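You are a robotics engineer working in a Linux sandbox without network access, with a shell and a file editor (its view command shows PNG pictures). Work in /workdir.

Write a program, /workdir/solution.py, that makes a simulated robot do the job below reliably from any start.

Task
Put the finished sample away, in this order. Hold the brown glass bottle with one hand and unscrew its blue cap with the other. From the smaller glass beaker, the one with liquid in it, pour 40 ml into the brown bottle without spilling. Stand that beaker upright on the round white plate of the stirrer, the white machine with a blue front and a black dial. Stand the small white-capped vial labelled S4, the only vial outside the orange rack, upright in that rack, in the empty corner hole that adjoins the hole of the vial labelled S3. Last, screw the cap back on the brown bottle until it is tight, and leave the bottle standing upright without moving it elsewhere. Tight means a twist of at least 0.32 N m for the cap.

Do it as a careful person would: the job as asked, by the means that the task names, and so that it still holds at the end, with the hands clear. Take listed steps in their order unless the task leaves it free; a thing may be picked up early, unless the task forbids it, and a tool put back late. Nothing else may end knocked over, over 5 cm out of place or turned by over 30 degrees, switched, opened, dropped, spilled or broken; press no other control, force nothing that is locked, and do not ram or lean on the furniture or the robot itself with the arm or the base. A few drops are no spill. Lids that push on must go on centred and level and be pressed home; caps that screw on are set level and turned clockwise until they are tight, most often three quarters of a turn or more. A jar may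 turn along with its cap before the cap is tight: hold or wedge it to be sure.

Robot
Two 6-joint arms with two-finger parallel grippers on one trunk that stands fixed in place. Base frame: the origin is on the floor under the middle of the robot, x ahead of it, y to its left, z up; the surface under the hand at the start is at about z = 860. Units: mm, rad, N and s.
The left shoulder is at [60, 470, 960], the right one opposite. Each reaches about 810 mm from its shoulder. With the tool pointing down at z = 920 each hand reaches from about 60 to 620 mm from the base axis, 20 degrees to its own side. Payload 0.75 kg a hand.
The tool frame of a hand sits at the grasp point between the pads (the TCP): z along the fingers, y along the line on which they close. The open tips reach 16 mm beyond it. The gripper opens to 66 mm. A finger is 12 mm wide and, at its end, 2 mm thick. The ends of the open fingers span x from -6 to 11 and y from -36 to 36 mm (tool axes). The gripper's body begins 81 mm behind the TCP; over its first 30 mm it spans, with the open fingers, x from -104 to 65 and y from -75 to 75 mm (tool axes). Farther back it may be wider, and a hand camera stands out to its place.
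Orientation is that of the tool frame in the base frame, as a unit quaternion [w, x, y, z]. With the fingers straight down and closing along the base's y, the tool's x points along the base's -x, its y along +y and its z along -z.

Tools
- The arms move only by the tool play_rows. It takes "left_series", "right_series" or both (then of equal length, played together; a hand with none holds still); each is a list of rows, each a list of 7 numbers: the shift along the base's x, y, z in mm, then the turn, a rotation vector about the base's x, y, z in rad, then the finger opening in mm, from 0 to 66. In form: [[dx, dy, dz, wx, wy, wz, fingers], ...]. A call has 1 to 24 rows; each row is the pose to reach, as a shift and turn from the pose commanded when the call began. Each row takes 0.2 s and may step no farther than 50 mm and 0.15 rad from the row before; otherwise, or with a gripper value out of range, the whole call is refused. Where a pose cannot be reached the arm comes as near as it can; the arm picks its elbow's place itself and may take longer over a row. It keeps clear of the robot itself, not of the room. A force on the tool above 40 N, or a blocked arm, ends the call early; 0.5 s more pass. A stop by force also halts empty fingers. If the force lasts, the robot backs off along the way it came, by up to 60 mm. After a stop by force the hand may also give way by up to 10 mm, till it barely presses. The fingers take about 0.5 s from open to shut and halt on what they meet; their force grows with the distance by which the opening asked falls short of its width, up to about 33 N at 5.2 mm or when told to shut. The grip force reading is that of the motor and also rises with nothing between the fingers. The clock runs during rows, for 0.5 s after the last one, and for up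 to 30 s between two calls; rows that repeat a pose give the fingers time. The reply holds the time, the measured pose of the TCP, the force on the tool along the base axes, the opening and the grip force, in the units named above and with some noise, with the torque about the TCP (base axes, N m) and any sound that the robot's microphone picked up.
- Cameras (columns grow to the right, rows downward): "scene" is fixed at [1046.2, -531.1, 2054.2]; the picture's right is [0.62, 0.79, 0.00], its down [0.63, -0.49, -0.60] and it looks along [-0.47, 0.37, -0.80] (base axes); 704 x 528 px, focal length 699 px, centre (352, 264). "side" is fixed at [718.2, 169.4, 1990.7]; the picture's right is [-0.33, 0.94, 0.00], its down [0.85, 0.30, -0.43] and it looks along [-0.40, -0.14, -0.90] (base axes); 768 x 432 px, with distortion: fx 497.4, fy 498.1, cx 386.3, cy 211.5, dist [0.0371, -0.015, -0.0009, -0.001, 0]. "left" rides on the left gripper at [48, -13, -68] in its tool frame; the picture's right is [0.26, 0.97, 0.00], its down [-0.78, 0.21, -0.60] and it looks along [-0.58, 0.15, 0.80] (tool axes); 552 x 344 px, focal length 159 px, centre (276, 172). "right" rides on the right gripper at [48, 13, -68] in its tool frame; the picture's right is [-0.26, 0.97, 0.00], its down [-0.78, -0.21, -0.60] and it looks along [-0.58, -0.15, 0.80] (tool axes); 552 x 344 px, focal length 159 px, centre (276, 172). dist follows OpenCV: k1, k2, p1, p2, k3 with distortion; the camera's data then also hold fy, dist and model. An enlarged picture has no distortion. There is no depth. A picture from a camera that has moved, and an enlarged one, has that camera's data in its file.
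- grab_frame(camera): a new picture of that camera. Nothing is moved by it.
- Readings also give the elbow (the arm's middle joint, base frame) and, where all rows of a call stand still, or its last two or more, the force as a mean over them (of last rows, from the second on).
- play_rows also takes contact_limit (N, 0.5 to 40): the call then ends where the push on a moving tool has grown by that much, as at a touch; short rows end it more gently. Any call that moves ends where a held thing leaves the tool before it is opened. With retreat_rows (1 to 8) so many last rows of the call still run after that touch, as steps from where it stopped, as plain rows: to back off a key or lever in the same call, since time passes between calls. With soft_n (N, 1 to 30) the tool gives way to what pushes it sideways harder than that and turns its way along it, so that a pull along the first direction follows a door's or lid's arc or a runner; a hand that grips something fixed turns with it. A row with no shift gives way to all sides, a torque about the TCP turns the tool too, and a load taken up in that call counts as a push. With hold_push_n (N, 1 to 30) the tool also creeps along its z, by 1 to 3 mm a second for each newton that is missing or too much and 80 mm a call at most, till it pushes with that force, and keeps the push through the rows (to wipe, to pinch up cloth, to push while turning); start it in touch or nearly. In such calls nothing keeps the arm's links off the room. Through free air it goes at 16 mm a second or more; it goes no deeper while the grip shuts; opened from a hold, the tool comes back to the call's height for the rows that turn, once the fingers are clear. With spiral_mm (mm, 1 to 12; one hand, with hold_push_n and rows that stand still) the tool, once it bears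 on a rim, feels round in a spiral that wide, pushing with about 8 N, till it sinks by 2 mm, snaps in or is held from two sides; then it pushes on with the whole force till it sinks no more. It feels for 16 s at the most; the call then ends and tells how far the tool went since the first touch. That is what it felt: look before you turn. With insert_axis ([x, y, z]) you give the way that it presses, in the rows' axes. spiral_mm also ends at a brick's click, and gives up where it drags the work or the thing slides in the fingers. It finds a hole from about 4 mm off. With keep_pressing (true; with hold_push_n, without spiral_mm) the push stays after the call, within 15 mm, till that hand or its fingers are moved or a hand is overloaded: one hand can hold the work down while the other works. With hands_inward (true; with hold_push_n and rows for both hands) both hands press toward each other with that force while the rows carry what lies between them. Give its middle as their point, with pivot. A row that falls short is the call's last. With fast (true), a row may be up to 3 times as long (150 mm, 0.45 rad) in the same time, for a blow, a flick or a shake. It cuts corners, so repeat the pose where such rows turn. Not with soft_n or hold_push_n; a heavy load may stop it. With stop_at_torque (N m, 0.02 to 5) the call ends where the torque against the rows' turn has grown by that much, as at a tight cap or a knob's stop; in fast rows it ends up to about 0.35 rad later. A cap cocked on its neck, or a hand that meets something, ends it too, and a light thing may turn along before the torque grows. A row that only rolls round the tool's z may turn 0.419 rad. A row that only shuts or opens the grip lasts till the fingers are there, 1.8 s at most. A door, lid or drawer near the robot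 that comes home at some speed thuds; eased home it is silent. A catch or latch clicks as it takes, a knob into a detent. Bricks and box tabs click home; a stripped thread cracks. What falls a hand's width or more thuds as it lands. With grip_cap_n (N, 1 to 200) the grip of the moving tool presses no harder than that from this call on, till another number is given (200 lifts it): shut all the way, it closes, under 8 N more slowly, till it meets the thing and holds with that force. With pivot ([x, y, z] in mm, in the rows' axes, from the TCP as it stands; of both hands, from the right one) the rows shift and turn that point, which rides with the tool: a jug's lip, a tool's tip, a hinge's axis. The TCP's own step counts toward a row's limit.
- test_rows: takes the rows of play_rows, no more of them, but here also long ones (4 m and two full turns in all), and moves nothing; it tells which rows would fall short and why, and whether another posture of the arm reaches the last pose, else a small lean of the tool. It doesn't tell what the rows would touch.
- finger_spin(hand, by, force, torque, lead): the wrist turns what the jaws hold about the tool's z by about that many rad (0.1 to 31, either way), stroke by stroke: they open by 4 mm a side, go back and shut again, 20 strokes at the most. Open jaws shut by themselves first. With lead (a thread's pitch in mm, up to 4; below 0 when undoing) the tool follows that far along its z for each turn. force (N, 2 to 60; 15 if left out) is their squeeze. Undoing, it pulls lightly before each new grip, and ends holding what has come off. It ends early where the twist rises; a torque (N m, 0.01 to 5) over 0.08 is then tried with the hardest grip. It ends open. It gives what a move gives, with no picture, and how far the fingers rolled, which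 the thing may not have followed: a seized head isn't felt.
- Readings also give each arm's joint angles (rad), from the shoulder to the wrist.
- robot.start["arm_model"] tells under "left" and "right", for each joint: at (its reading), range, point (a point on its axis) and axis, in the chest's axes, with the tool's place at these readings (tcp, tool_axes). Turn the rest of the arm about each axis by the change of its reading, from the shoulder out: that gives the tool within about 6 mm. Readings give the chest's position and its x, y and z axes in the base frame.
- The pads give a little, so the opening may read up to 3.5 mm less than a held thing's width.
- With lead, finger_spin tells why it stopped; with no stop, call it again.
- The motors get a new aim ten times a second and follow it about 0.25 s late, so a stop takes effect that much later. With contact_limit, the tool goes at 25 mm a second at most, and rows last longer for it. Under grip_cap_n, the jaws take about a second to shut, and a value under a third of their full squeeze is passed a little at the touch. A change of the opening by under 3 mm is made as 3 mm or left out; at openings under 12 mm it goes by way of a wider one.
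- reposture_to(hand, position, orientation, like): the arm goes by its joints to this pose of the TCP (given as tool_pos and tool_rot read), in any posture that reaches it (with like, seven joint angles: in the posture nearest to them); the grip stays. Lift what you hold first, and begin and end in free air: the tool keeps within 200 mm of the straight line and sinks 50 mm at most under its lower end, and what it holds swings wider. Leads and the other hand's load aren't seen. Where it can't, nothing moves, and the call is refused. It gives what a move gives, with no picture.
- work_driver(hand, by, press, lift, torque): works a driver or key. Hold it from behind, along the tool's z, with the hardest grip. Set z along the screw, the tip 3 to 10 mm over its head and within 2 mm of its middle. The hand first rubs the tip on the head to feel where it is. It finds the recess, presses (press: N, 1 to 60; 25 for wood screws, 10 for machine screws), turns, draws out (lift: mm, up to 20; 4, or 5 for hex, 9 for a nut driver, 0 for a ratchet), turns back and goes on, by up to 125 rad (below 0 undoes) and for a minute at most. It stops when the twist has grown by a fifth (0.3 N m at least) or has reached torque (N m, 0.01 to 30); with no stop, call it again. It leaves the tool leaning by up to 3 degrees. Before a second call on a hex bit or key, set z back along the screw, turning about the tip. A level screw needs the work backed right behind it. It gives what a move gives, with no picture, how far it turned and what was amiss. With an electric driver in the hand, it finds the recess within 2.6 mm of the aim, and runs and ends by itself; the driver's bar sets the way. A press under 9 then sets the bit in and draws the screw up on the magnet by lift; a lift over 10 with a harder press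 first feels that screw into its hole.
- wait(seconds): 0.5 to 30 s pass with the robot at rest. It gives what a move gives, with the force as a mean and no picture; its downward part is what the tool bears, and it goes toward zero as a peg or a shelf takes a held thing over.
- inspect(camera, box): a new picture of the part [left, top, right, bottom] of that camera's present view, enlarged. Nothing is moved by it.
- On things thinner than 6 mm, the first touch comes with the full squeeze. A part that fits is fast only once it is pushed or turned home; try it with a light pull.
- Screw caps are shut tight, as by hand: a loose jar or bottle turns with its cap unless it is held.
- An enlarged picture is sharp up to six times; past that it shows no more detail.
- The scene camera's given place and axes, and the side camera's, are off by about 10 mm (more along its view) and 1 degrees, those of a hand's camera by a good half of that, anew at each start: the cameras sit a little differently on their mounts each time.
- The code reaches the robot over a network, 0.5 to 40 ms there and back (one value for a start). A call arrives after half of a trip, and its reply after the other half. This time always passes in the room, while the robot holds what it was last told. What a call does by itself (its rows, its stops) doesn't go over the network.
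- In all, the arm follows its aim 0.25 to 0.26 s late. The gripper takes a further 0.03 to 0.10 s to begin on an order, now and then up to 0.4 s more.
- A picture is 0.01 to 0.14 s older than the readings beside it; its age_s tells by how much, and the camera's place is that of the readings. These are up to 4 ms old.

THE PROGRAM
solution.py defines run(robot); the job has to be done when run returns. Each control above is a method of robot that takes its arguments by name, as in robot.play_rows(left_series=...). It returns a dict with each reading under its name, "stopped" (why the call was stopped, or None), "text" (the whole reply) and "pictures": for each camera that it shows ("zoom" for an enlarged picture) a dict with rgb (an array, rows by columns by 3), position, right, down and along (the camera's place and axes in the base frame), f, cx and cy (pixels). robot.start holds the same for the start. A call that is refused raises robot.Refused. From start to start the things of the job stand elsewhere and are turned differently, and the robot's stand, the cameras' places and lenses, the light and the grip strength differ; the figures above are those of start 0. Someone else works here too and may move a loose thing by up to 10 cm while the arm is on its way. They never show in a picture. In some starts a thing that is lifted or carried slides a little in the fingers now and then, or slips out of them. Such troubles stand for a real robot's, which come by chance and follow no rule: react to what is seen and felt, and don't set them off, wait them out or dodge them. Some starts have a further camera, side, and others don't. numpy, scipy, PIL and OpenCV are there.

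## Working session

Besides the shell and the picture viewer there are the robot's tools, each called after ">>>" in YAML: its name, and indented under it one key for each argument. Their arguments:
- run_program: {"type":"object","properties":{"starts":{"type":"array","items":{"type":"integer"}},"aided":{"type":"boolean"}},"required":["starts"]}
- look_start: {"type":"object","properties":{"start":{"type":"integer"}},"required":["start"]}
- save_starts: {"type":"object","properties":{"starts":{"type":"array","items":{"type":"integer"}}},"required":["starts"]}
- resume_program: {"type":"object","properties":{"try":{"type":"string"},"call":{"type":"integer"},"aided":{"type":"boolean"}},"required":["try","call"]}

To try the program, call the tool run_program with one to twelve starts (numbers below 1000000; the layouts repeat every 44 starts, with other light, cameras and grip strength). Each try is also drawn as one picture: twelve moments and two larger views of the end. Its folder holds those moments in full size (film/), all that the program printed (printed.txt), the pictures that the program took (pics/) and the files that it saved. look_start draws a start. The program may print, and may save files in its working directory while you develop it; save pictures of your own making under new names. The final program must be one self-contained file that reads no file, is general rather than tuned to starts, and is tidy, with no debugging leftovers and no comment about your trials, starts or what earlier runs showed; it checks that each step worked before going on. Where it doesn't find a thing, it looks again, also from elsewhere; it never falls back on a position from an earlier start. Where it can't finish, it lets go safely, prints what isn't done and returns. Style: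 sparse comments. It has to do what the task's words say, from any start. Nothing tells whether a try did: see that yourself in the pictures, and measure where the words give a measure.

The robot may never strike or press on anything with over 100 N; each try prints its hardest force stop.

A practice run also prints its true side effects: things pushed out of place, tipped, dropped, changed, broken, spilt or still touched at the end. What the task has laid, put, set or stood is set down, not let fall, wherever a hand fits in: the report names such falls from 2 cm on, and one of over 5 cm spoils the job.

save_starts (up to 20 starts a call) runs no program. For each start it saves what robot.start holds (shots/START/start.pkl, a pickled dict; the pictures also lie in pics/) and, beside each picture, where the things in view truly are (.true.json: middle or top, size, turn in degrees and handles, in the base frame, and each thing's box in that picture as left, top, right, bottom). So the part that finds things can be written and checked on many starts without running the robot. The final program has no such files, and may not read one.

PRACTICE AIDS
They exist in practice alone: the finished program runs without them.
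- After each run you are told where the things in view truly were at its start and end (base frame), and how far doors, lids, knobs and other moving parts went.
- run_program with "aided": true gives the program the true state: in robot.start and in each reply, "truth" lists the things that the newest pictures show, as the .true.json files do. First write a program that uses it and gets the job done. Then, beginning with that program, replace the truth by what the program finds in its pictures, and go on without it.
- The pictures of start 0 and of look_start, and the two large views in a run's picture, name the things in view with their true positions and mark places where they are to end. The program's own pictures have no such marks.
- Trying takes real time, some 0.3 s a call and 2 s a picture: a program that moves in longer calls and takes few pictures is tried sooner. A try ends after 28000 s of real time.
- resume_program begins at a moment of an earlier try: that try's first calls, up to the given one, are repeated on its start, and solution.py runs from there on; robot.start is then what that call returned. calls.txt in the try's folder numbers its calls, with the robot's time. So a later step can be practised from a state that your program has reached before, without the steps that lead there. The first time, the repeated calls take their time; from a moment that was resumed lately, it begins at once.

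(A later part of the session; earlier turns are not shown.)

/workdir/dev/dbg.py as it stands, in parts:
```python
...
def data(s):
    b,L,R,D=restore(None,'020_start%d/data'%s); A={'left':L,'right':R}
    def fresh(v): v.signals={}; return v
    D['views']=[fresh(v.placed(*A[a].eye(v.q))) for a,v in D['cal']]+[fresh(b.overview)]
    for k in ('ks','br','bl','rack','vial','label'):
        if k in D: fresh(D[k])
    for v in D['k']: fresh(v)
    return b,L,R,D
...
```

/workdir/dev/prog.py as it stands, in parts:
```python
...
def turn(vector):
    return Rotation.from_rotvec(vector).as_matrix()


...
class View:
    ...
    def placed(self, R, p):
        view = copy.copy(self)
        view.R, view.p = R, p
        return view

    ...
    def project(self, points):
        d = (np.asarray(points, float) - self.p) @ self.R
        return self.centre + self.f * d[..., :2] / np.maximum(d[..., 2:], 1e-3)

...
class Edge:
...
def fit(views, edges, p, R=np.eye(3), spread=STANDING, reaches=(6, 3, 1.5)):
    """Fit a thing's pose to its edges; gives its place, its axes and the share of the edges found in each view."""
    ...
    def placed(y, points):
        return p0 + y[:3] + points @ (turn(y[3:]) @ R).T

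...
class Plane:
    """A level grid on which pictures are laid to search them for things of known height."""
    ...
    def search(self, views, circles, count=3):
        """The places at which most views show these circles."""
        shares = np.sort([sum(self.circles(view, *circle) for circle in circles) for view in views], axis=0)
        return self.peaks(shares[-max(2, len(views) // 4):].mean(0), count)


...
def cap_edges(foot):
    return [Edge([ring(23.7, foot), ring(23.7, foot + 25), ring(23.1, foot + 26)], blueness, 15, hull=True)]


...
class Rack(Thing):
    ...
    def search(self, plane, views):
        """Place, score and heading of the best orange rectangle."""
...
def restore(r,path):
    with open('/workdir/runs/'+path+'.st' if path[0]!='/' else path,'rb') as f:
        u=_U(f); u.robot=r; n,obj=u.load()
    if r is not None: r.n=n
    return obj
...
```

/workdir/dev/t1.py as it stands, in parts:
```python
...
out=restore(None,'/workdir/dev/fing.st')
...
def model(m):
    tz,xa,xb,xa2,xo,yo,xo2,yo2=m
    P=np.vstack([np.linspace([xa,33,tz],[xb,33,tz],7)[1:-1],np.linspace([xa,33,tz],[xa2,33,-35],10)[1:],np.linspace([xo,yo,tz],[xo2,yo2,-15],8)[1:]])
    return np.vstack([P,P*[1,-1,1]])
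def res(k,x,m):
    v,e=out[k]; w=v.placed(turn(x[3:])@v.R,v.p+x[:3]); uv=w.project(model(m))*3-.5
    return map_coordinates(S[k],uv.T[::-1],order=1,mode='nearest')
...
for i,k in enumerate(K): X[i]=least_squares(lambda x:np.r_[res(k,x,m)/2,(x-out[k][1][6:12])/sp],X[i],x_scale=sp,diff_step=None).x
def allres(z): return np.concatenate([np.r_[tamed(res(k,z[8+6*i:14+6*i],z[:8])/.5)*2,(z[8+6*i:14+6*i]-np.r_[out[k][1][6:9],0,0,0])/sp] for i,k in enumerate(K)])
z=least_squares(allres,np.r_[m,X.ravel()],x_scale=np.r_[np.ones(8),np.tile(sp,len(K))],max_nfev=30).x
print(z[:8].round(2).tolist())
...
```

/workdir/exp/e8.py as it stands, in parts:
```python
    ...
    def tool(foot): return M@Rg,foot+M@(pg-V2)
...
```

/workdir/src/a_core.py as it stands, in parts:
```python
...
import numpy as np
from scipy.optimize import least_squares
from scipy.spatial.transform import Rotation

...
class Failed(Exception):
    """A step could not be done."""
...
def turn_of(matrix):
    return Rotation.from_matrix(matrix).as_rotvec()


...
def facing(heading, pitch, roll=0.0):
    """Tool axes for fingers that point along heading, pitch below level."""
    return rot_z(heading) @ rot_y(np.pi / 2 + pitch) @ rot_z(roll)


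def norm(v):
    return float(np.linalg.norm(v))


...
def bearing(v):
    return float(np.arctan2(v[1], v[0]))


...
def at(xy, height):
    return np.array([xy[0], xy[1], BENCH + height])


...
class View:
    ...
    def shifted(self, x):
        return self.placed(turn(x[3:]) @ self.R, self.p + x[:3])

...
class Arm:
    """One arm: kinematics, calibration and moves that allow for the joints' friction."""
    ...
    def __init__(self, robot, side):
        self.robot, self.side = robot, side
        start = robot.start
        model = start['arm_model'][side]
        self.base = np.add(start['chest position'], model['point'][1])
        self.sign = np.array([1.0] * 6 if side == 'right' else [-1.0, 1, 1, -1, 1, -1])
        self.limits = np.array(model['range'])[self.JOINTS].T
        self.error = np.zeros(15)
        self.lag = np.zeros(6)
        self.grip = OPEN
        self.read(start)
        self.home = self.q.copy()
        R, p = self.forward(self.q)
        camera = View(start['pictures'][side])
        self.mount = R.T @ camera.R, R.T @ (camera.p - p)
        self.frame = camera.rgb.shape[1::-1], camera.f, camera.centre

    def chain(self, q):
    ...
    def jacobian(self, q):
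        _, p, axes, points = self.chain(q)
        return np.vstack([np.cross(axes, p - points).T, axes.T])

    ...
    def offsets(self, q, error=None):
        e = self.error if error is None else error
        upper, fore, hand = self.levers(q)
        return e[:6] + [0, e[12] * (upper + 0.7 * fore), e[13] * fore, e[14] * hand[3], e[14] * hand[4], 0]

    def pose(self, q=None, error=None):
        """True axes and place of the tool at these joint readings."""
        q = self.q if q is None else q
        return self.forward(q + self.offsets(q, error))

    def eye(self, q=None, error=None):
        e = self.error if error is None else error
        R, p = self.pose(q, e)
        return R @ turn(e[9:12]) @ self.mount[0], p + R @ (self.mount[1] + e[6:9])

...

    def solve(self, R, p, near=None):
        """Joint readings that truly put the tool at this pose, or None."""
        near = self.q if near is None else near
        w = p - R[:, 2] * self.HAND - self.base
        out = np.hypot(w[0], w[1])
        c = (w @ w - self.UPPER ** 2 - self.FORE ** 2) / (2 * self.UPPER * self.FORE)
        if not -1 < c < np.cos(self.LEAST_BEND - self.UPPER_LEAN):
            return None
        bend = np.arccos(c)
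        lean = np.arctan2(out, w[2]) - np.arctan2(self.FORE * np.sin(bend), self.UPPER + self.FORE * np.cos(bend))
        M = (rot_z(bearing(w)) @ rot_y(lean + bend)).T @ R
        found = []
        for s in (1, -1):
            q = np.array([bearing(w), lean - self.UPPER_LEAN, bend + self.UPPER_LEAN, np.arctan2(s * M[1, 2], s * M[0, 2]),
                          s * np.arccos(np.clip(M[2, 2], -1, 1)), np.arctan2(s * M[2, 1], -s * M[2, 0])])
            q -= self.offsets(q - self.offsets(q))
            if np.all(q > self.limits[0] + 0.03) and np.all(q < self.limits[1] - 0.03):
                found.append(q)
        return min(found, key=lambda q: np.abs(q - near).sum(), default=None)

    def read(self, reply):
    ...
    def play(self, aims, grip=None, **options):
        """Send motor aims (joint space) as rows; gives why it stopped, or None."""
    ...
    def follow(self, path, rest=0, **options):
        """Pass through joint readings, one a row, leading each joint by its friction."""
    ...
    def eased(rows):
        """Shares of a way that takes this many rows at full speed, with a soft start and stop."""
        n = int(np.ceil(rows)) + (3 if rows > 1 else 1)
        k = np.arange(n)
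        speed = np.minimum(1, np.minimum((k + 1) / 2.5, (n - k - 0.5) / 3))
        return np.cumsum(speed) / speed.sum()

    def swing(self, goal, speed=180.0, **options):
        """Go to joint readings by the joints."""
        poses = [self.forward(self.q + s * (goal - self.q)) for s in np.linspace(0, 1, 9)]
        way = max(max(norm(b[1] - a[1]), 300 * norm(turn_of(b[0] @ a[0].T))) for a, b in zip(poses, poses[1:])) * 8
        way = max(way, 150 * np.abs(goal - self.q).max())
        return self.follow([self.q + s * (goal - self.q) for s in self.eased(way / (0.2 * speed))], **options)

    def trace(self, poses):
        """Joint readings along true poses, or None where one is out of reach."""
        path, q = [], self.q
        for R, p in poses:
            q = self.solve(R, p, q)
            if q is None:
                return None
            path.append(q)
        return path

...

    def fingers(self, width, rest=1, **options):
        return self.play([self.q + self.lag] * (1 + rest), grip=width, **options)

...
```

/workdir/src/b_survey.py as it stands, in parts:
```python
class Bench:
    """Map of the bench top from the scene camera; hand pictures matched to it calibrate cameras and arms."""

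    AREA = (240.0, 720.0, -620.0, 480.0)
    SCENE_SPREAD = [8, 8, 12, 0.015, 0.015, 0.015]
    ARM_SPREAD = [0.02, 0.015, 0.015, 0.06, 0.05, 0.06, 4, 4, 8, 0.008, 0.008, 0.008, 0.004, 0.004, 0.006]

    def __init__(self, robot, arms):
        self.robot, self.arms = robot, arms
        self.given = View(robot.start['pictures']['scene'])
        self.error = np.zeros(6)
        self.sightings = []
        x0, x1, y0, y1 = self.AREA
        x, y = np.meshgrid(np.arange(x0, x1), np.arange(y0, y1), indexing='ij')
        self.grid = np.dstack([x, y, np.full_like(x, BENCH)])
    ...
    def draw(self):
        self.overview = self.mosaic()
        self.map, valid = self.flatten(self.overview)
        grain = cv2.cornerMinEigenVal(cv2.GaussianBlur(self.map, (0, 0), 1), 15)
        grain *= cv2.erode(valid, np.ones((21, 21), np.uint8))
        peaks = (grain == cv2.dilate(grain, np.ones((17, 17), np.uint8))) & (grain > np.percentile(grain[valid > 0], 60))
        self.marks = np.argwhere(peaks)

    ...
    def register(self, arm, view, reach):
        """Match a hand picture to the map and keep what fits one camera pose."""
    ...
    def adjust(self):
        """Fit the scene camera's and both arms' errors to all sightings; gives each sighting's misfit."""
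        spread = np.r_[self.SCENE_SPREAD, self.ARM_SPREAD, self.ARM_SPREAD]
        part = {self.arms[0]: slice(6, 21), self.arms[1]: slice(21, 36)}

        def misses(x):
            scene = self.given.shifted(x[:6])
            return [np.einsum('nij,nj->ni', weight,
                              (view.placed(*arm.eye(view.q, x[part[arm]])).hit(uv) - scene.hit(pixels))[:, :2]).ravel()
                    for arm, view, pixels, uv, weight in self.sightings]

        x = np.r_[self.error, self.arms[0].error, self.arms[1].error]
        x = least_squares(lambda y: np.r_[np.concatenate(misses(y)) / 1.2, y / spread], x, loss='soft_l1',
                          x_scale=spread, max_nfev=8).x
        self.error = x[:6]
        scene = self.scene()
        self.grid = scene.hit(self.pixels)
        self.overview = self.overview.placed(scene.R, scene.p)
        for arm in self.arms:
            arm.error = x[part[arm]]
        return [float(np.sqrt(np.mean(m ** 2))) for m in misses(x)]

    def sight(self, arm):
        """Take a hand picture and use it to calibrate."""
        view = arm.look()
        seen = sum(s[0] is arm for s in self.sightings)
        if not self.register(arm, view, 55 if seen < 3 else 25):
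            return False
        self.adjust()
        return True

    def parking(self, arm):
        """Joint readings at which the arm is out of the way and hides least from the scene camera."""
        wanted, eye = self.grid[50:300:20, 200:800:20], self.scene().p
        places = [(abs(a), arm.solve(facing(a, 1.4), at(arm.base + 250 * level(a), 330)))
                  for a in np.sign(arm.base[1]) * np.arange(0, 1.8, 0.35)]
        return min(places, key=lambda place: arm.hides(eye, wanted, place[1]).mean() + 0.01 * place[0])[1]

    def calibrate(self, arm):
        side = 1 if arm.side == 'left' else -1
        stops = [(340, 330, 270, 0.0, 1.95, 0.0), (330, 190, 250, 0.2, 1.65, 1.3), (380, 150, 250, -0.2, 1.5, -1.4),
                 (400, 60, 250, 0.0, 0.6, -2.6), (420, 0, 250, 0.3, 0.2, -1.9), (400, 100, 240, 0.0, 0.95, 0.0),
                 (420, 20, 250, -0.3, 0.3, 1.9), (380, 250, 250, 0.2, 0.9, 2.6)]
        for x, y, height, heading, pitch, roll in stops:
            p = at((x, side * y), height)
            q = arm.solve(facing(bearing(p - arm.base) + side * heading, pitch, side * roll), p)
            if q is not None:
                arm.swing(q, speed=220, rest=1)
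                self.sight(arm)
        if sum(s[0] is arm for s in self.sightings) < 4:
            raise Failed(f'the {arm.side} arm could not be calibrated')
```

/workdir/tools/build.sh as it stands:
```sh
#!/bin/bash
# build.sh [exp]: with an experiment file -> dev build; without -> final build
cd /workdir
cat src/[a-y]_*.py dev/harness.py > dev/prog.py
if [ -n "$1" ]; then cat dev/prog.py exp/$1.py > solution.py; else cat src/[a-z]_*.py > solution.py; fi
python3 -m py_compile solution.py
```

View /workdir/v/a.png

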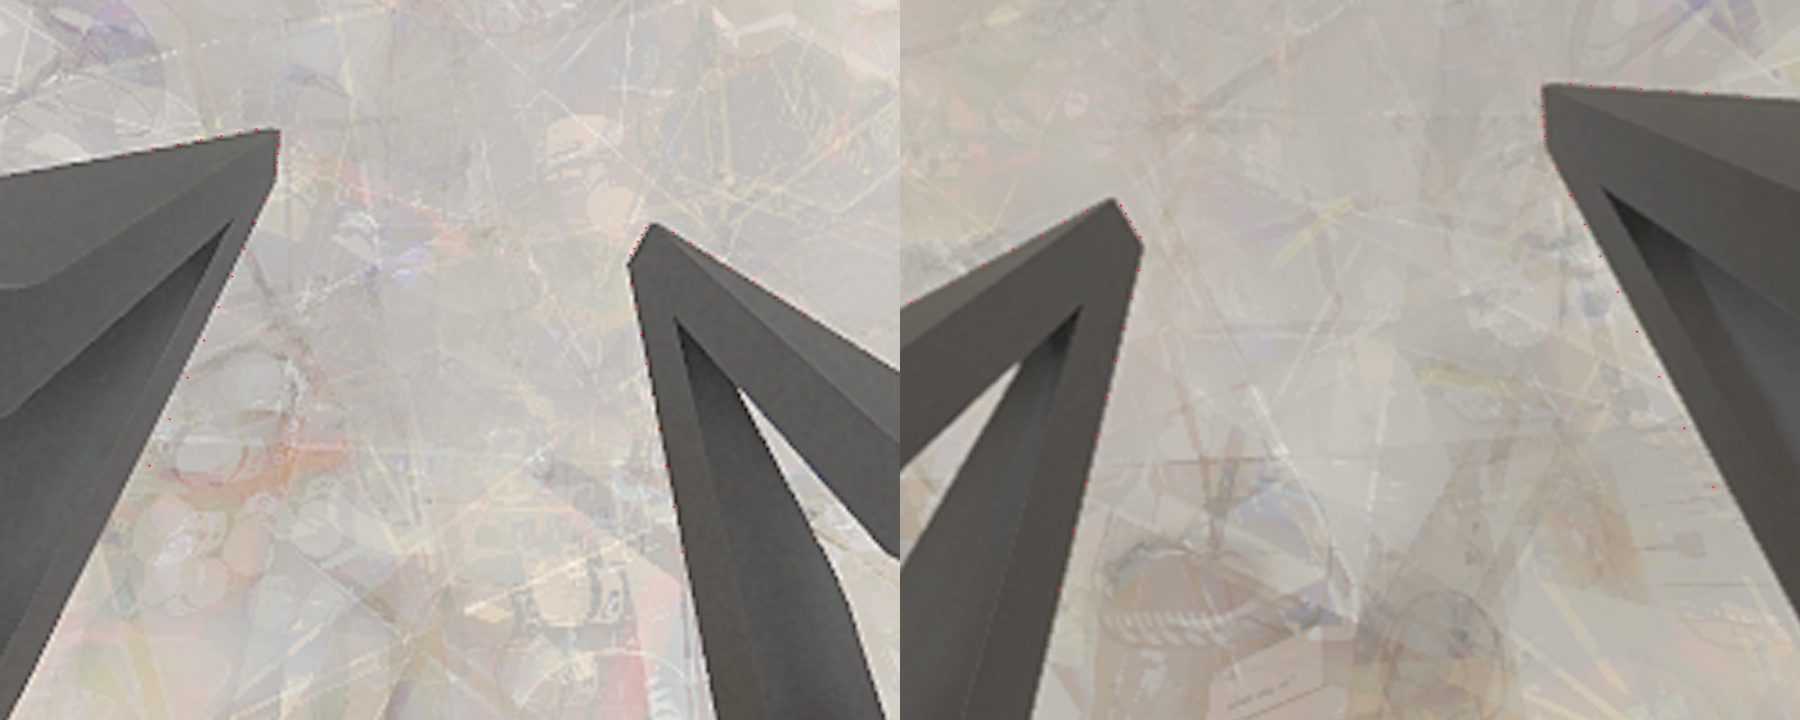

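```bash
cd /workdir/dev; sed -i 's/tz,xa,xb,xa2,xo,yo,xo2,yo2=m/tz,xa,xb,xa2,xo,yo,xo2,yo2,yt,yb=m/; s/\[xa,33,tz\]/[xa,yt,tz]/g; s/\[xb,33,tz\]/[xb,yt,tz]/; s/\[xa2,33,-35\]/[xa2,yb,-35]/; s/16,43\])/16,43,33,35])/; s/z\[8+6\*i:14+6\*i\]/z[10+6*i:16+6*i]/g; s/z\[:8\]/z[:10]/g; s/np.ones(8)/np.ones(10)/' t1.py; cat >> t1.py <<'E'
for i,k in enumerate(K):
    x=z[10+6*i:16+6*i]; print(k[0],k[1][0],x[:3]-out[k][1][6:9],x[3:]*57.3,'%.2f'%res(k,x,z[:10]).std(), end='\n' if i%2 else ' | ')
E
python3 t1.py
```

```text
[11.57, -0.87, 8.35, -14.48, 8.68, 33.69, 14.85, 43.58, 32.36, 35.49]
left
[[ 0.6  0.6  0.5  0.6  0.5  0.4  0.4  0.3  0.4  0.3  0.2  0.3  0.2  0.2  0.  -0.  -0.1 -0.1  0.  -0.1 -0.2]
 [-0.1 -0.1  0.   0.1  0.  -0.3 -0.1 -0.1 -0.1  0.1  0.1  0.1  0.2  0.3 -0.  -0.   0.1  0.1  0.   0.2  0.1]]
[[1.5 1.5 1.6 1.6 1.6 1.2 1.2 1.2 1.1 1.1 1.1 1.  1.  1.  0.2 0.3 0.2 0.2 0.2 0.3 0.3]
 [0.3 0.2 0.2 0.1 0.3 0.1 0.2 0.2 0.3 0.2 0.2 0.3 0.3 0.3 0.3 0.3 0.2 0.2 0.2 0.2 0.3]]
right
[[-0.  -0.1  0.1  0.   0.  -0.2  0.  -0.1  0.1  0.1  0.3  0.2  0.2  0.2 -0.   0.1  0.1 -0.   0.1  0.1  0.2]
 [-0.   0.1  0.  -0.1  0.1  0.2  0.2  0.1  0.1  0.1 -0.1 -0.1 -0.3 -0.5  0.   0.1 -0.  -0.  -0.1 -0.1 -0.1]]
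[[0.2 0.3 0.3 0.3 0.2 0.2 0.2 0.3 0.4 0.3 0.2 0.3 0.4 0.4 0.3 0.2 0.2 0.3 0.2 0.2 0.2]
 [0.2 0.2 0.2 0.2 0.2 0.2 0.3 0.3 0.2 0.3 0.2 0.2 0.3 0.4 0.2 0.2 0.1 0.2 0.2 0.2 0.3]]
2 l [-1.9  2.2 -4.7] [ 1.2 -0.2 -0.3] 0.23 | 2 r [-0.4  0.3 -1.7] [-0.2 -0.7  0.3] 0.47
3 l [-0.9  0.8 -2.4] [ 0.4 -0.1 -0.3] 0.18 | 3 r [ 0.3 -0.3 -2.4] [-0.1 -0.6 -0.2] 0.27
5 l [ 0.3  0.8 -1.9] [ 0.6 -0.5 -0.3] 0.19 | 5 r [ 0.5 -0.9 -2.9] [-0.7 -0.4 -0.1] 0.30
11 l [ 0.  -0.3 -0.8] [-0.4 -0.2 -0.4] 0.28 | 11 r [-2.3 -1.7 -1.9] [-0.9 -0.1  0.4] 0.27
13 l [-0.5  0.3 -1.5] [ 0.8 -0.  -0.3] 0.21 | 13 r [ 0.5 -0.4 -1.5] [-0.5 -0.8  0.5] 0.21
14 l [ 0.6  0.8 -1.5] [-0.1 -0.5  0.1] 0.29 | 14 r [ 0.1 -1.3 -1.4] [-0.6 -0.4 -0. ] 0.23
16 l [ 1.7  0.1 -0. ] [-0.3 -0.2 -0.1] 2.06 | 16 r [ 0.8  0.7 -1.9] [ 0.1 -1.   0.2] 0.24
19 l [ 0.   0.8 -1.3] [-0.1 -0.7 -0.1] 0.25 | 19 r [-0.1 -1.4 -0.9] [-0.9 -0.1  0.1] 0.25
25 l [-0.8  0.2 -1.4] [ 0.7 -0.4 -0.2] 0.22 | 25 r [ 0.  -0.8 -1.7] [-0.2 -0.4 -0.1] 0.26
31 l [ 0.1  0.6 -2. ] [ 0.2  0.5 -0.3] 0.27 | 31 r [-0.7 -0.8 -1.9] [-0.4 -0.4  0.3] 0.32
35 l [-0.1  0.9 -2.4] [ 0.2 -0.6 -0.2] 0.26 | 35 r [-1.4 -2.   0.4] [-0.6 -0.   0.1] 0.22
```

```bash
cd /workdir/dev; cat > t1.py <<'E'
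from dbg import *
from scipy.ndimage import map_coordinates
out=restore(None,'/workdir/dev/fing.st')
def sdf(rgb):
    g=cv2.resize(rgb.mean(2).astype(np.float32),None,fx=3,fy=3,interpolation=cv2.INTER_CUBIC)
    m=(g<(np.percentile(g,8)+np.percentile(g,65))/2).astype(np.uint8)
    return cv2.GaussianBlur((cv2.distanceTransform(1-m,cv2.DIST_L2,5)-cv2.distanceTransform(m,cv2.DIST_L2,5))/3,(0,0),3)
S={k:sdf(v.rgb).astype(float) for k,(v,e) in out.items()}
def model(m):
    xa,xb,xa2,xo,yo,xo2,yo2,yb=m; tz=15.5; yt=33
    P=np.vstack([np.linspace([xa,yt,tz],[xb,yt,tz],7)[2:-2],np.linspace([xa,yt,tz],[xa2,yb,-35],10)[1:],np.linspace([xo,yo,tz],[xo2,yo2,-15],8)[1:]])
    return np.vstack([P,P*[1,-1,1]])
def res(k,x,m):
    v,e=out[k]; w=v.placed(turn(x[3:])@v.R,v.p+x[:3]); uv=w.project(model(m))*3-.5
    return map_coordinates(S[k],uv.T[::-1],order=1,mode='nearest')
K=list(out); m=np.array([-1,8.5,-14.5,8.7,34.4,15,44,36]); X=np.zeros((len(K),6))
sp=np.array([2,2,3,.008,.008,.008]); sp0=np.array([6,6,6,.008,.008,.008])
for i,k in enumerate(K):
    G=np.array(np.meshgrid(*[np.arange(-12,13,3.)]*3)).reshape(3,-1).T
    X[i,:3]=min(G,key=lambda g:np.abs(res(k,np.r_[g,0,0,0],m)).mean())
    X[i]=least_squares(lambda x:np.r_[res(k,x,m),x/sp0],X[i],x_scale=sp).x
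def allres(z): return np.concatenate([np.r_[res(k,z[8+6*i:14+6*i],z[:8])/.5,(z[8+6*i:14+6*i]-np.r_[out[k][1][6:9],0,0,0])/sp] for i,k in enumerate(K)])
z=least_squares(allres,np.r_[m,X.ravel()],x_scale=np.r_[np.ones(8),np.tile(sp,len(K))],max_nfev=40).x
print(z[:8].round(2).tolist())
for i,k in enumerate(K):
    x=z[8+6*i:14+6*i]; print(k[0],k[1][0],x[:3]-out[k][1][6:9],x[3:]*57.3,(x[3:]-out[k][1][9:12])*57.3,'%.2f'%res(k,x,z[:8]).std(), end='\n' if i%2 else ' | ')
E
python3 t1.py
```

```text
[-1.03, 8.42, -19.27, 8.28, 35.84, 14.7, 48.56, 38.0]
2 l [-1.6  0.4 -2.2] [ 0.4  0.  -0.4] [ 0.1  0.2 -0.4] 0.09 | 2 r [-0.  -0.2  0. ] [-0.4 -0.2 -0.1] [ 0.1  0.  -0.1] 0.10
3 l [-0.4 -0.3 -0.1] [-0.   0.  -0.3] [-0.   0.2 -0.4] 0.09 | 3 r [ 0.5  0.  -0.1] [ 0.1 -0.3 -0.2] [ 0.2 -0.1 -0.2] 0.11
5 l [-0.1 -0.6  0.3] [-0.   0.1 -0.4] [-0.   0.1 -0.4] 0.11 | 5 r [ 0.4  0.3 -0.5] [-0.1  0.1 -0.1] [ 0.1 -0.2 -0. ] 0.14
11 l [ 0.4 -0.4  1.2] [-0.5  0.4 -0.1] [-0.1 -0.2 -0.1] 0.11 | 11 r [-1.6 -0.8  0.7] [-0.4  0.   0.4] [-0.1  0.3  0.3] 0.18
13 l [ 0.3 -0.9  1. ] [ 0.2  0.1 -0.3] [-0.1 -0.1 -0.3] 0.10 | 13 r [0.3 0.7 0.7] [ 0.  -0.2  0.6] [-0.  -0.1  0.6] 0.11
14 l [0.5 0.2 0.3] [-0.3  0.1  0.2] [-0.1 -0.1  0.2] 0.10 | 14 r [-0.2  0.   1. ] [0.1 0.1 0.1] [-0.  -0.   0.2] 0.09
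16 l [ 1.1 -0.1  6.4] [ 0.5 -0.4 -0. ] [-0.2 -0.4  0. ] 0.13 | 16 r [0.8 1.1 0.2] [ 0.3 -0.5  0.2] [ 0.2 -0.1  0.2] 0.14
19 l [-0.3  0.2  0.8] [-0.4 -0.1 -0.1] [-0.  -0.2 -0.1] 0.12 | 19 r [0.4 0.1 1.5] [-0.2  0.1  0.1] [ 0.  -0.1  0.2] 0.07
25 l [-0.3 -0.9  1. ] [ 0.3 -0.1 -0.2] [-0.2  0.3 -0.2] 0.07 | 25 r [ 0.5 -0.4  0.6] [-0.1 -0.1 -0.3] [ 0.1  0.  -0.3] 0.12
31 l [ 0.7 -0.   0.3] [-0.1  0.6 -0.2] [-0.1 -0.3 -0.2] 0.10 | 31 r [-0.6 -0.1  0.1] [-0.2  0.1  0.2] [-0.   0.2  0.2] 0.16
35 l [-0.3 -0.2 -0.5] [-0.3  0.1 -0.3] [ 0.   0.1 -0.4] 0.15 | 35 r [-0.5 -0.6  3.1] [-0.   0.   0.2] [-0.1  0.2  0.2] 0.12
```

```bash
cd /workdir; python3 - <<'E'
s=open('src/a_core.py').read()
s=s.replace("""from scipy.optimize import least_squares
from scipy.spatial.transform""","""from scipy.ndimage import map_coordinates
from scipy.optimize import least_squares
from scipy.spatial import cKDTree
from scipy.spatial.transform""")
s=s.replace("""        self.error = np.zeros(15)
""","""        self.error = np.zeros(15)
        self.camera_error, self.camera_spread = np.zeros(6), np.array([5, 5, 6, 0.008, 0.008, 0.008])
""")
s=s.replace("""        self.home = self.q.copy()
""","")
s=s.replace('''    def solve(self, R, p, near=None):
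        """Joint readings that truly put the tool at this pose, or None."""
        near = self.q if near is None else near
''','''    def stretch(self, q):
        return norm(self.chain(q)[3][3] - self.base)

    def solve(self, R, p, near=None):
        """Joint readings that truly put the tool at this pose, or None."""
''')
s=s.replace("""        return min(found, key=lambda q: np.abs(q - near).sum(), default=None)
""","""        return min(found, key=lambda q: abs(q[3]) if near is None else np.abs(q - near).sum(), default=None)
""")
a=s.index("    def trace(self, poses):"); b=s.index("    def fingers(self")
s=s[:a]+'''    def trace(self, poses, q=None):
        """Joint readings along true poses, or None where one is out of reach."""
        path = []
        for R, p in poses:
            q = self.solve(R, p, q)
            if q is None:
                return None
            path.append(q)
        return path

    def line(self, R, p, speed=100.0, **options):
        """Go straight to a true pose."""
        R0, p0 = self.pose()
        w = turn_of(R @ R0.T)
        way = max(norm(p - p0), 200 * norm(w))
        path = self.trace([(turn(s * w) @ R0, p0 + s * (p - p0)) for s in self.eased(way / (0.2 * speed))], self.q)
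        if path is None or np.abs(np.diff([self.q] + path, axis=0)).max() > 0.5:
            goal = self.solve(R, p, self.q)
            if goal is None:
                raise Failed(f'the {self.side} hand does not reach {np.round(p)}')
            return self.swing(goal, speed, **options)
        return self.follow(path, **options)

    def nudge(self, R, p, slack, tilt, point, rows=2, **options):
        """Bring a point of the tool to its place at this pose. Shoulder and elbow stick, so they move only if they must."""
        Rn, pn = self.pose()
        J = self.jacobian(self.q + self.offsets(self.q))
        J[:3] += np.cross(J[3:].T, Rn @ point).T
        scale = np.r_[slack, [tilt] * 3]
        A, b = J / scale[:, None], np.r_[p + R @ point - pn - Rn @ point, turn_of(R @ Rn.T)] / scale
        for free in ([0, 3, 4, 5], [0, 2, 3, 4, 5], [0, 1, 3, 4, 5], list(range(6))):
            step = np.zeros(6)
            step[free] = np.linalg.solve(A[:, free].T @ A[:, free] + 100 * np.eye(len(free)), A[:, free].T @ b)
            if norm(b - A @ step) < 0.8:
                break
        lag = np.where(np.abs(step) > 4e-4, np.sign(step) * self.PLAY, self.lag)
        lag[1:3] = np.where(step[1:3] == 0, 0.3 * self.lag[1:3], lag[1:3])
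        return self.play([self.q + s * step + lag for s in np.arange(1, rows + 1) / rows], **options)

    def settle(self, R, p, across=0.7, height=2.0, tilt=0.02, point=np.zeros(3), tries=6):
        """Correct the rest error of a point of the tool."""
        for _ in range(tries):
            Rn, pn = self.pose()
            miss = p + R @ point - pn - Rn @ point
            if norm(miss[:2]) < across and abs(miss[2]) < height and norm(turn_of(R @ Rn.T)) < tilt:
                return True
            self.nudge(R, p, [across / 3, across / 3, height], tilt, point)
        return False

'''+s[b:]
open('src/a_core.py','w').write(s)

s=open('src/b_survey.py').read()
s=s.replace("""    ARM_SPREAD = [0.02, 0.015, 0.015, 0.06, 0.05, 0.06, 4, 4, 8, 0.008, 0.008, 0.008, 0.004, 0.004, 0.006]
""","""    JOINT_SPREAD = [0.02, 0.015, 0.015, 0.06, 0.05, 0.06]
    SAG_SPREAD = [0.004, 0.004, 0.006]
    # x, y towards the arm's side, height, swerve, pitch, roll
    TOUR = [(340, 330, 270, 0.0, 1.95, 0.0), (330, 190, 250, 0.2, 1.65, 1.3), (380, 150, 250, -0.2, 1.5, -1.4),
            (400, 60, 250, 0.0, 0.6, -2.6), (420, 0, 250, 0.3, 0.2, -1.9), (400, 100, 240, 0.0, 1.1, 0.0),
            (420, 20, 250, -0.3, 0.4, 1.9), (400, -100, 250, 0.15, 0.7, 2.9), (470, 80, 240, 0.15, 0.85, 2.9),
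            (380, 250, 250, 0.2, 0.9, 2.6), (330, 420, 230, 0.1, 1.1, 2.8)]
""")
s=s.replace("""        spread = np.r_[self.SCENE_SPREAD, self.ARM_SPREAD, self.ARM_SPREAD]
""","""        spread = np.concatenate([self.SCENE_SPREAD] + [np.r_[self.JOINT_SPREAD, a.camera_spread, self.SAG_SPREAD] for a in self.arms])
        prior = np.concatenate([np.zeros(6)] + [np.r_[np.zeros(6), a.camera_error, np.zeros(3)] for a in self.arms])
""")
s=s.replace("""        x = least_squares(lambda y: np.r_[np.concatenate(misses(y)) / 1.2, y / spread], x, loss='soft_l1',
                          x_scale=spread, max_nfev=8).x
""","""        x = least_squares(lambda y: np.r_[softened(np.concatenate(misses(y)) / 1.2), (y - prior) / spread], x,
                          x_scale=spread, max_nfev=8).x
""")
a=s.index("    def sight(self, arm):"); b=s.index("    def parking(self")
s=s[:a]+s[b:]
a=s.index("    def calibrate(self, arm):")
s=s[:a]+'''    def tour(self, arm):
        """Joint readings from which a hand sees the bench from many sides."""
        side = np.sign(arm.base[1])
        stops = []
        for x, y, height, swerve, pitch, roll in self.TOUR:
            p = at((x, side * y), height)
            stops.append(arm.solve(facing(bearing(p - arm.base) + side * swerve, pitch, side * roll), p))
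        return [q for q in stops if q is not None]

    def calibrate(self, arm, views):
        """Find an arm's errors from its pictures."""
        sight_fingers(arm, views)
        left = list(views)
        for _ in range(2):
            for view in list(left):
                seen = len(views) - len(left)
                if self.register(arm, view.placed(*arm.eye(view.q)), 55 if seen < 3 else 25):
                    left.remove(view)
                    self.adjust()
        return len(views) - len(left) >= 5


def softened(misses):
    return misses * np.sqrt(2 / (1 + np.sqrt(1 + misses ** 2)))


def sight_fingers(arm, views):
    """Find how the camera sits on the hand from the outline of the open fingers."""
    grey = np.percentile([view.rgb.mean(2) for view in views], 75, axis=0).astype(np.float32)
    grey = cv2.resize(grey, None, fx=3, fy=3, interpolation=cv2.INTER_CUBIC)
    dark = (grey < np.percentile(grey, [8, 65]).mean()).astype(np.uint8)
    outside = cv2.distanceTransform(1 - dark, cv2.DIST_L2, 5) - cv2.distanceTransform(dark, cv2.DIST_L2, 5)
    outside = cv2.GaussianBlur(outside / 3, (0, 0), 3).astype(float)
    finger = np.vstack([np.linspace([2.1, 33, 15.5], [5.3, 33, 15.5], 3), np.linspace([-3.1, 33.6, 9.9], [-19.3, 38, -35], 9),
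                        np.linspace([9.2, 37.7, 11.1], [14.7, 48.6, -15], 7)])
    outline, camera = np.vstack([finger, finger * [1, -1, 1]]), views[0].placed(*arm.mount)

    def misses(x):
        return map_coordinates(outside, (3 * camera.shifted(x).project(outline) - 0.5).T[::-1], order=1, mode='nearest')

    spread = np.array([6, 6, 6, 0.008, 0.008, 0.008])
    x = min((np.r_[3.0 * np.array(k) - 12, 0, 0, 0] for k in np.ndindex(9, 9, 9)), key=lambda x: np.abs(misses(x)).mean())
    x = least_squares(lambda y: np.r_[2 * misses(y), y / spread], x, x_scale=spread).x
    if misses(x).std() < 0.5:
        arm.error[6:12] = x
        arm.camera_error, arm.camera_spread = x, np.array([0.3, 0.3, 0.3, 0.003, 0.003, 0.003])
'''
open('src/b_survey.py','w').write(s)
E
tools/build.sh d1; cd dev; cat > t1.py <<'E'
from dbg import *
class Fake:
    def __init__(s,st): s.start=st
for s in (2,5,16,35):
    b0,L0,R0,D=data(s); st=dict(D['start'],pictures=D['pics']); r=Fake(st); t=time.time()
    L,R=Arm(r,'left'),Arm(r,'right'); b=Bench(r,(L,R)); b.mosaic=lambda: D['overview'].placed(b.given.R,b.given.p); b.draw()
    for a in (R,L):
        ok=b.calibrate(a,[v for n,v in D['cal'] if n==a.side])
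    m=np.array(b.adjust()); print(s,[sum(x[0] is a for x in b.sightings) for a in (R,L)],m.round(1),L.error[6:9]-L0.error[6:9],'%.0fs'%(time.time()-t))
    V=[v.placed(*{'left':L,'right':R}[a].eye(v.q)) for a,v in D['cal']]
    B=Plane(D['B'][:2]-30,D['B'][:2]+30,1.).search(V,[(23.3,142,blueness,25)],1)[0][0]
    for k,a in(('br',R),('bl',L)):
        v=D[k].placed(*a.eye(D[k].q)); p,_,sh=fit([v],cap_edges(116),B,spread=(10,10,5,1e-5,1e-5,1e-5),reaches=(8,4,2,1.2)); print('   ',k,p-B,'%.2f'%sh[0],end='')
    print('  B-true',B-D['B'])
E
python3 t1.py
```

```text
2 [10, 8] [ 0.6  0.4  0.3  0.4  0.5  0.6  2.8  0.5  0.5  0.5 12.7  0.4  0.5  0.5  0.8  0.6  0.4  3.4] [-1.6  0.5 -1.7] 14sTraceback (most recent call last):
  File "/workdir/dev/t1.py", line 11, in <module>
    B=Plane(D['B'][:2]-30,D['B'][:2]+30,1.).search(V,[(23.3,142,blueness,25)],1)[0][0]
      ~~~~~~~~~~~~~~~~~~~~~~~~~~~~~~~~~~~~~~~~~~~~^^^^^^^^^^^^^^^^^^^^^^^^^^^^^^
  File "/workdir/dev/prog.py", line 723, in search
    shares = np.sort([sum(self.circles(view, *circle) for circle in circles) for view in views], axis=0)
                      ~~~^^^^^^^^^^^^^^^^^^^^^^^^^^^^^^^^^^^^^^^^^^^^^^^^^^^
  File "/workdir/dev/prog.py", line 723, in <genexpr>
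    shares = np.sort([sum(self.circles(view, *circle) for circle in circles) for view in views], axis=0)
                          ~~~~~~~~~~~~^^^^^^^^^^^^^^^
  File "/workdir/dev/prog.py", line 695, in circles
    flat, valid = self.lay(view, signal, height)
                  ~~~~~~~~^^^^^^^^^^^^^^^^^^^^^^
  File "/workdir/dev/prog.py", line 691, in lay
    return view.sample(view.signal(signal), uv), view.inside(uv, 1) & (view.depth(points) > 10) & (blur < 6)
                       ~~~~~~~~~~~^^^^^^^^
  File "/workdir/dev/prog.py", line 87, in signal
    if make not in self.signals:
                   ^^^^^^^^^^^^
AttributeError: 'View' object has no attribute 'signals'. Did you mean: 'signal'?
```

```bash
cd /workdir; python3 - <<'E'
s=open('src/b_survey.py').read()
a=s.index("        left = list(views)"); b=s.index("def softened")
s=s[:a]+'''        for last_round in (False, True):
            for view in views:
                used = [s[1].q for s in self.sightings if s[0] is arm]
                if not any(q is view.q for q in used):
                    reach = 55 if len(used) < 3 else 12 if last_round else 25
                    if self.register(arm, view.placed(*arm.eye(view.q)), reach):
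                        self.adjust()
            misfits = self.adjust()
            while max(misfits, default=0) > 1.5:
                del self.sightings[np.argmax(misfits)]
                misfits = self.adjust()
        return sum(s[0] is arm for s in self.sightings) >= 5


'''+s[b:]
s=s.replace("""        spread = np.concatenate([self.SCENE_SPREAD]""","""        if not self.sightings:
            return []
        spread = np.concatenate([self.SCENE_SPREAD]""")
open('src/b_survey.py','w').write(s)
s=open('dev/dbg.py').read()
s=s.replace("    D['views']=[fresh","    for a,v in D['cal']: fresh(v)\n    D['views']=[fresh")
open('dev/dbg.py','w').write(s)
E
tools/build.sh d1; cd dev; sed -i 's/for s in (2,5,16,35)/for s in DS/' t1.py; python3 t1.py
```

```text
2 [10, 7] [0.6 0.4 0.4 0.4 0.4 0.6 0.5 0.5 0.4 0.3 0.7 0.3 0.4 0.4 0.5 0.4 0.5] [-1.7  0.3 -1.7] 20s
    br [ 0.8  0.4 -0.4] 1.00    bl [ 4.1  0.2 -0.1] 0.74  B-true [-2. -3.  0.]
3 [10, 9] [0.4 0.3 1.  0.4 0.5 0.3 0.6 0.8 0.5 1.4 0.5 0.5 0.3 0.5 0.5 0.4 0.5 0.5 0.6] [-0.4 -0.3 -0.1] 16s
    br [ 0.2 -0.   0. ] 1.00    bl [ 3.1  0.1 -0.2] 0.74  B-true [4. 0. 0.]
5 [10, 11] [0.5 0.6 0.4 0.6 0.3 0.7 0.5 0.4 0.5 0.6 0.5 0.5 0.7 0.5 0.9 0.8 1.  0.5 0.6 0.6 0.7] [-0.2 -0.5  0.2] 19s
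    br [0.6 0.6 0.3] 1.00    bl [-1.   1.4  3.4] 0.76  B-true [-3. -6.  0.]
11 [9, 8] [0.9 0.8 0.6 0.4 0.4 1.5 0.6 0.7 1.1 0.6 0.6 0.3 0.5 0.8 0.4 0.5 0.4] [ 0.2 -0.4  1.2] 20s
    br [-1.8  0.8 -1.1] 0.97    bl [ 2.  -0.1 -0.4] 0.70  B-true [-5.  2.  0.]
13 [9, 7] [0.4 0.5 0.3 0.3 0.4 0.2 0.4 0.4 0.3 0.4 0.3 0.6 0.4 0.3 0.3 0.3] [ 0.2 -0.9  1. ] 16s
    br [-0.2 -1.   0.8] 0.98    bl [-0.6 -0.6  0.5] 0.70  B-true [0. 2. 0.]
14 [8, 10] [0.8 0.3 0.7 0.3 0.4 0.8 0.5 0.7 0.4 0.6 0.2 0.3 0.5 0.4 0.4 0.5 0.5 0.5] [0.4 0.1 0.3] 16s
    br [ 0.9 -1.1 -0.7] 0.99    bl [ 4.2 -1.3  0.4] 0.86  B-true [-3.  2.  0.]
16 [8, 8] [1.  0.5 0.9 0.8 0.5 0.9 0.5 1.  0.8 0.5 0.5 0.4 0.4 0.6 0.6 0.6] [ 1.2 -0.2  6.4] 17s
    br [-0.5  1.5 -0. ] 0.98    bl [ 1.2  0.  -1.4] 0.82  B-true [-5.  2.  0.]
19 [9, 9] [0.4 0.4 0.4 0.5 0.3 0.4 0.3 0.4 0.4 0.4 0.4 0.7 0.7 0.4 1.1 0.4 0.4 0.8] [-0.2  0.1  0.5] 17s
    br [-1.4  1.5 -1.3] 1.00    bl [-1.5 -0.3 -1. ] 0.88  B-true [-6.  0.  0.]
25 [10, 8] [0.4 0.4 0.4 0.4 0.9 0.4 1.4 0.5 0.4 0.9 0.4 0.4 0.4 0.3 0.5 0.7 0.5 0.4] [-0.4 -0.9  1. ] 23s
    br [-0.9  0.4 -0.1] 0.98    bl [ 1.1 -0.3  0.9] 0.72  B-true [1. 0. 0.]
31 [11, 10] [0.3 1.1 0.4 0.8 0.2 0.4 0.5 0.5 0.5 0.4 0.6 0.4 0.8 0.5 0.9 0.5 0.7 0.6 0.5 0.7 0.8] [ 0.5 -0.   0.3] 18s
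    br [-1.4  0.9  0.3] 1.00    bl [-0.2  1.1  0.3] 0.71  B-true [-5.  2.  0.]
35 [10, 11] [0.3 0.4 0.4 0.3 0.4 0.3 0.7 0.3 0.4 0.4 0.8 0.4 0.3 0.4 0.3 0.5 0.4 0.6 0.4 0.4 0.5] [-0.3 -0.3 -0.5] 15s
    br [-0.4 -0.8 -0.4] 1.00    bl [ 1.2 -3.2  0.1] 0.67  B-true [ 0. -2.  0.]
```

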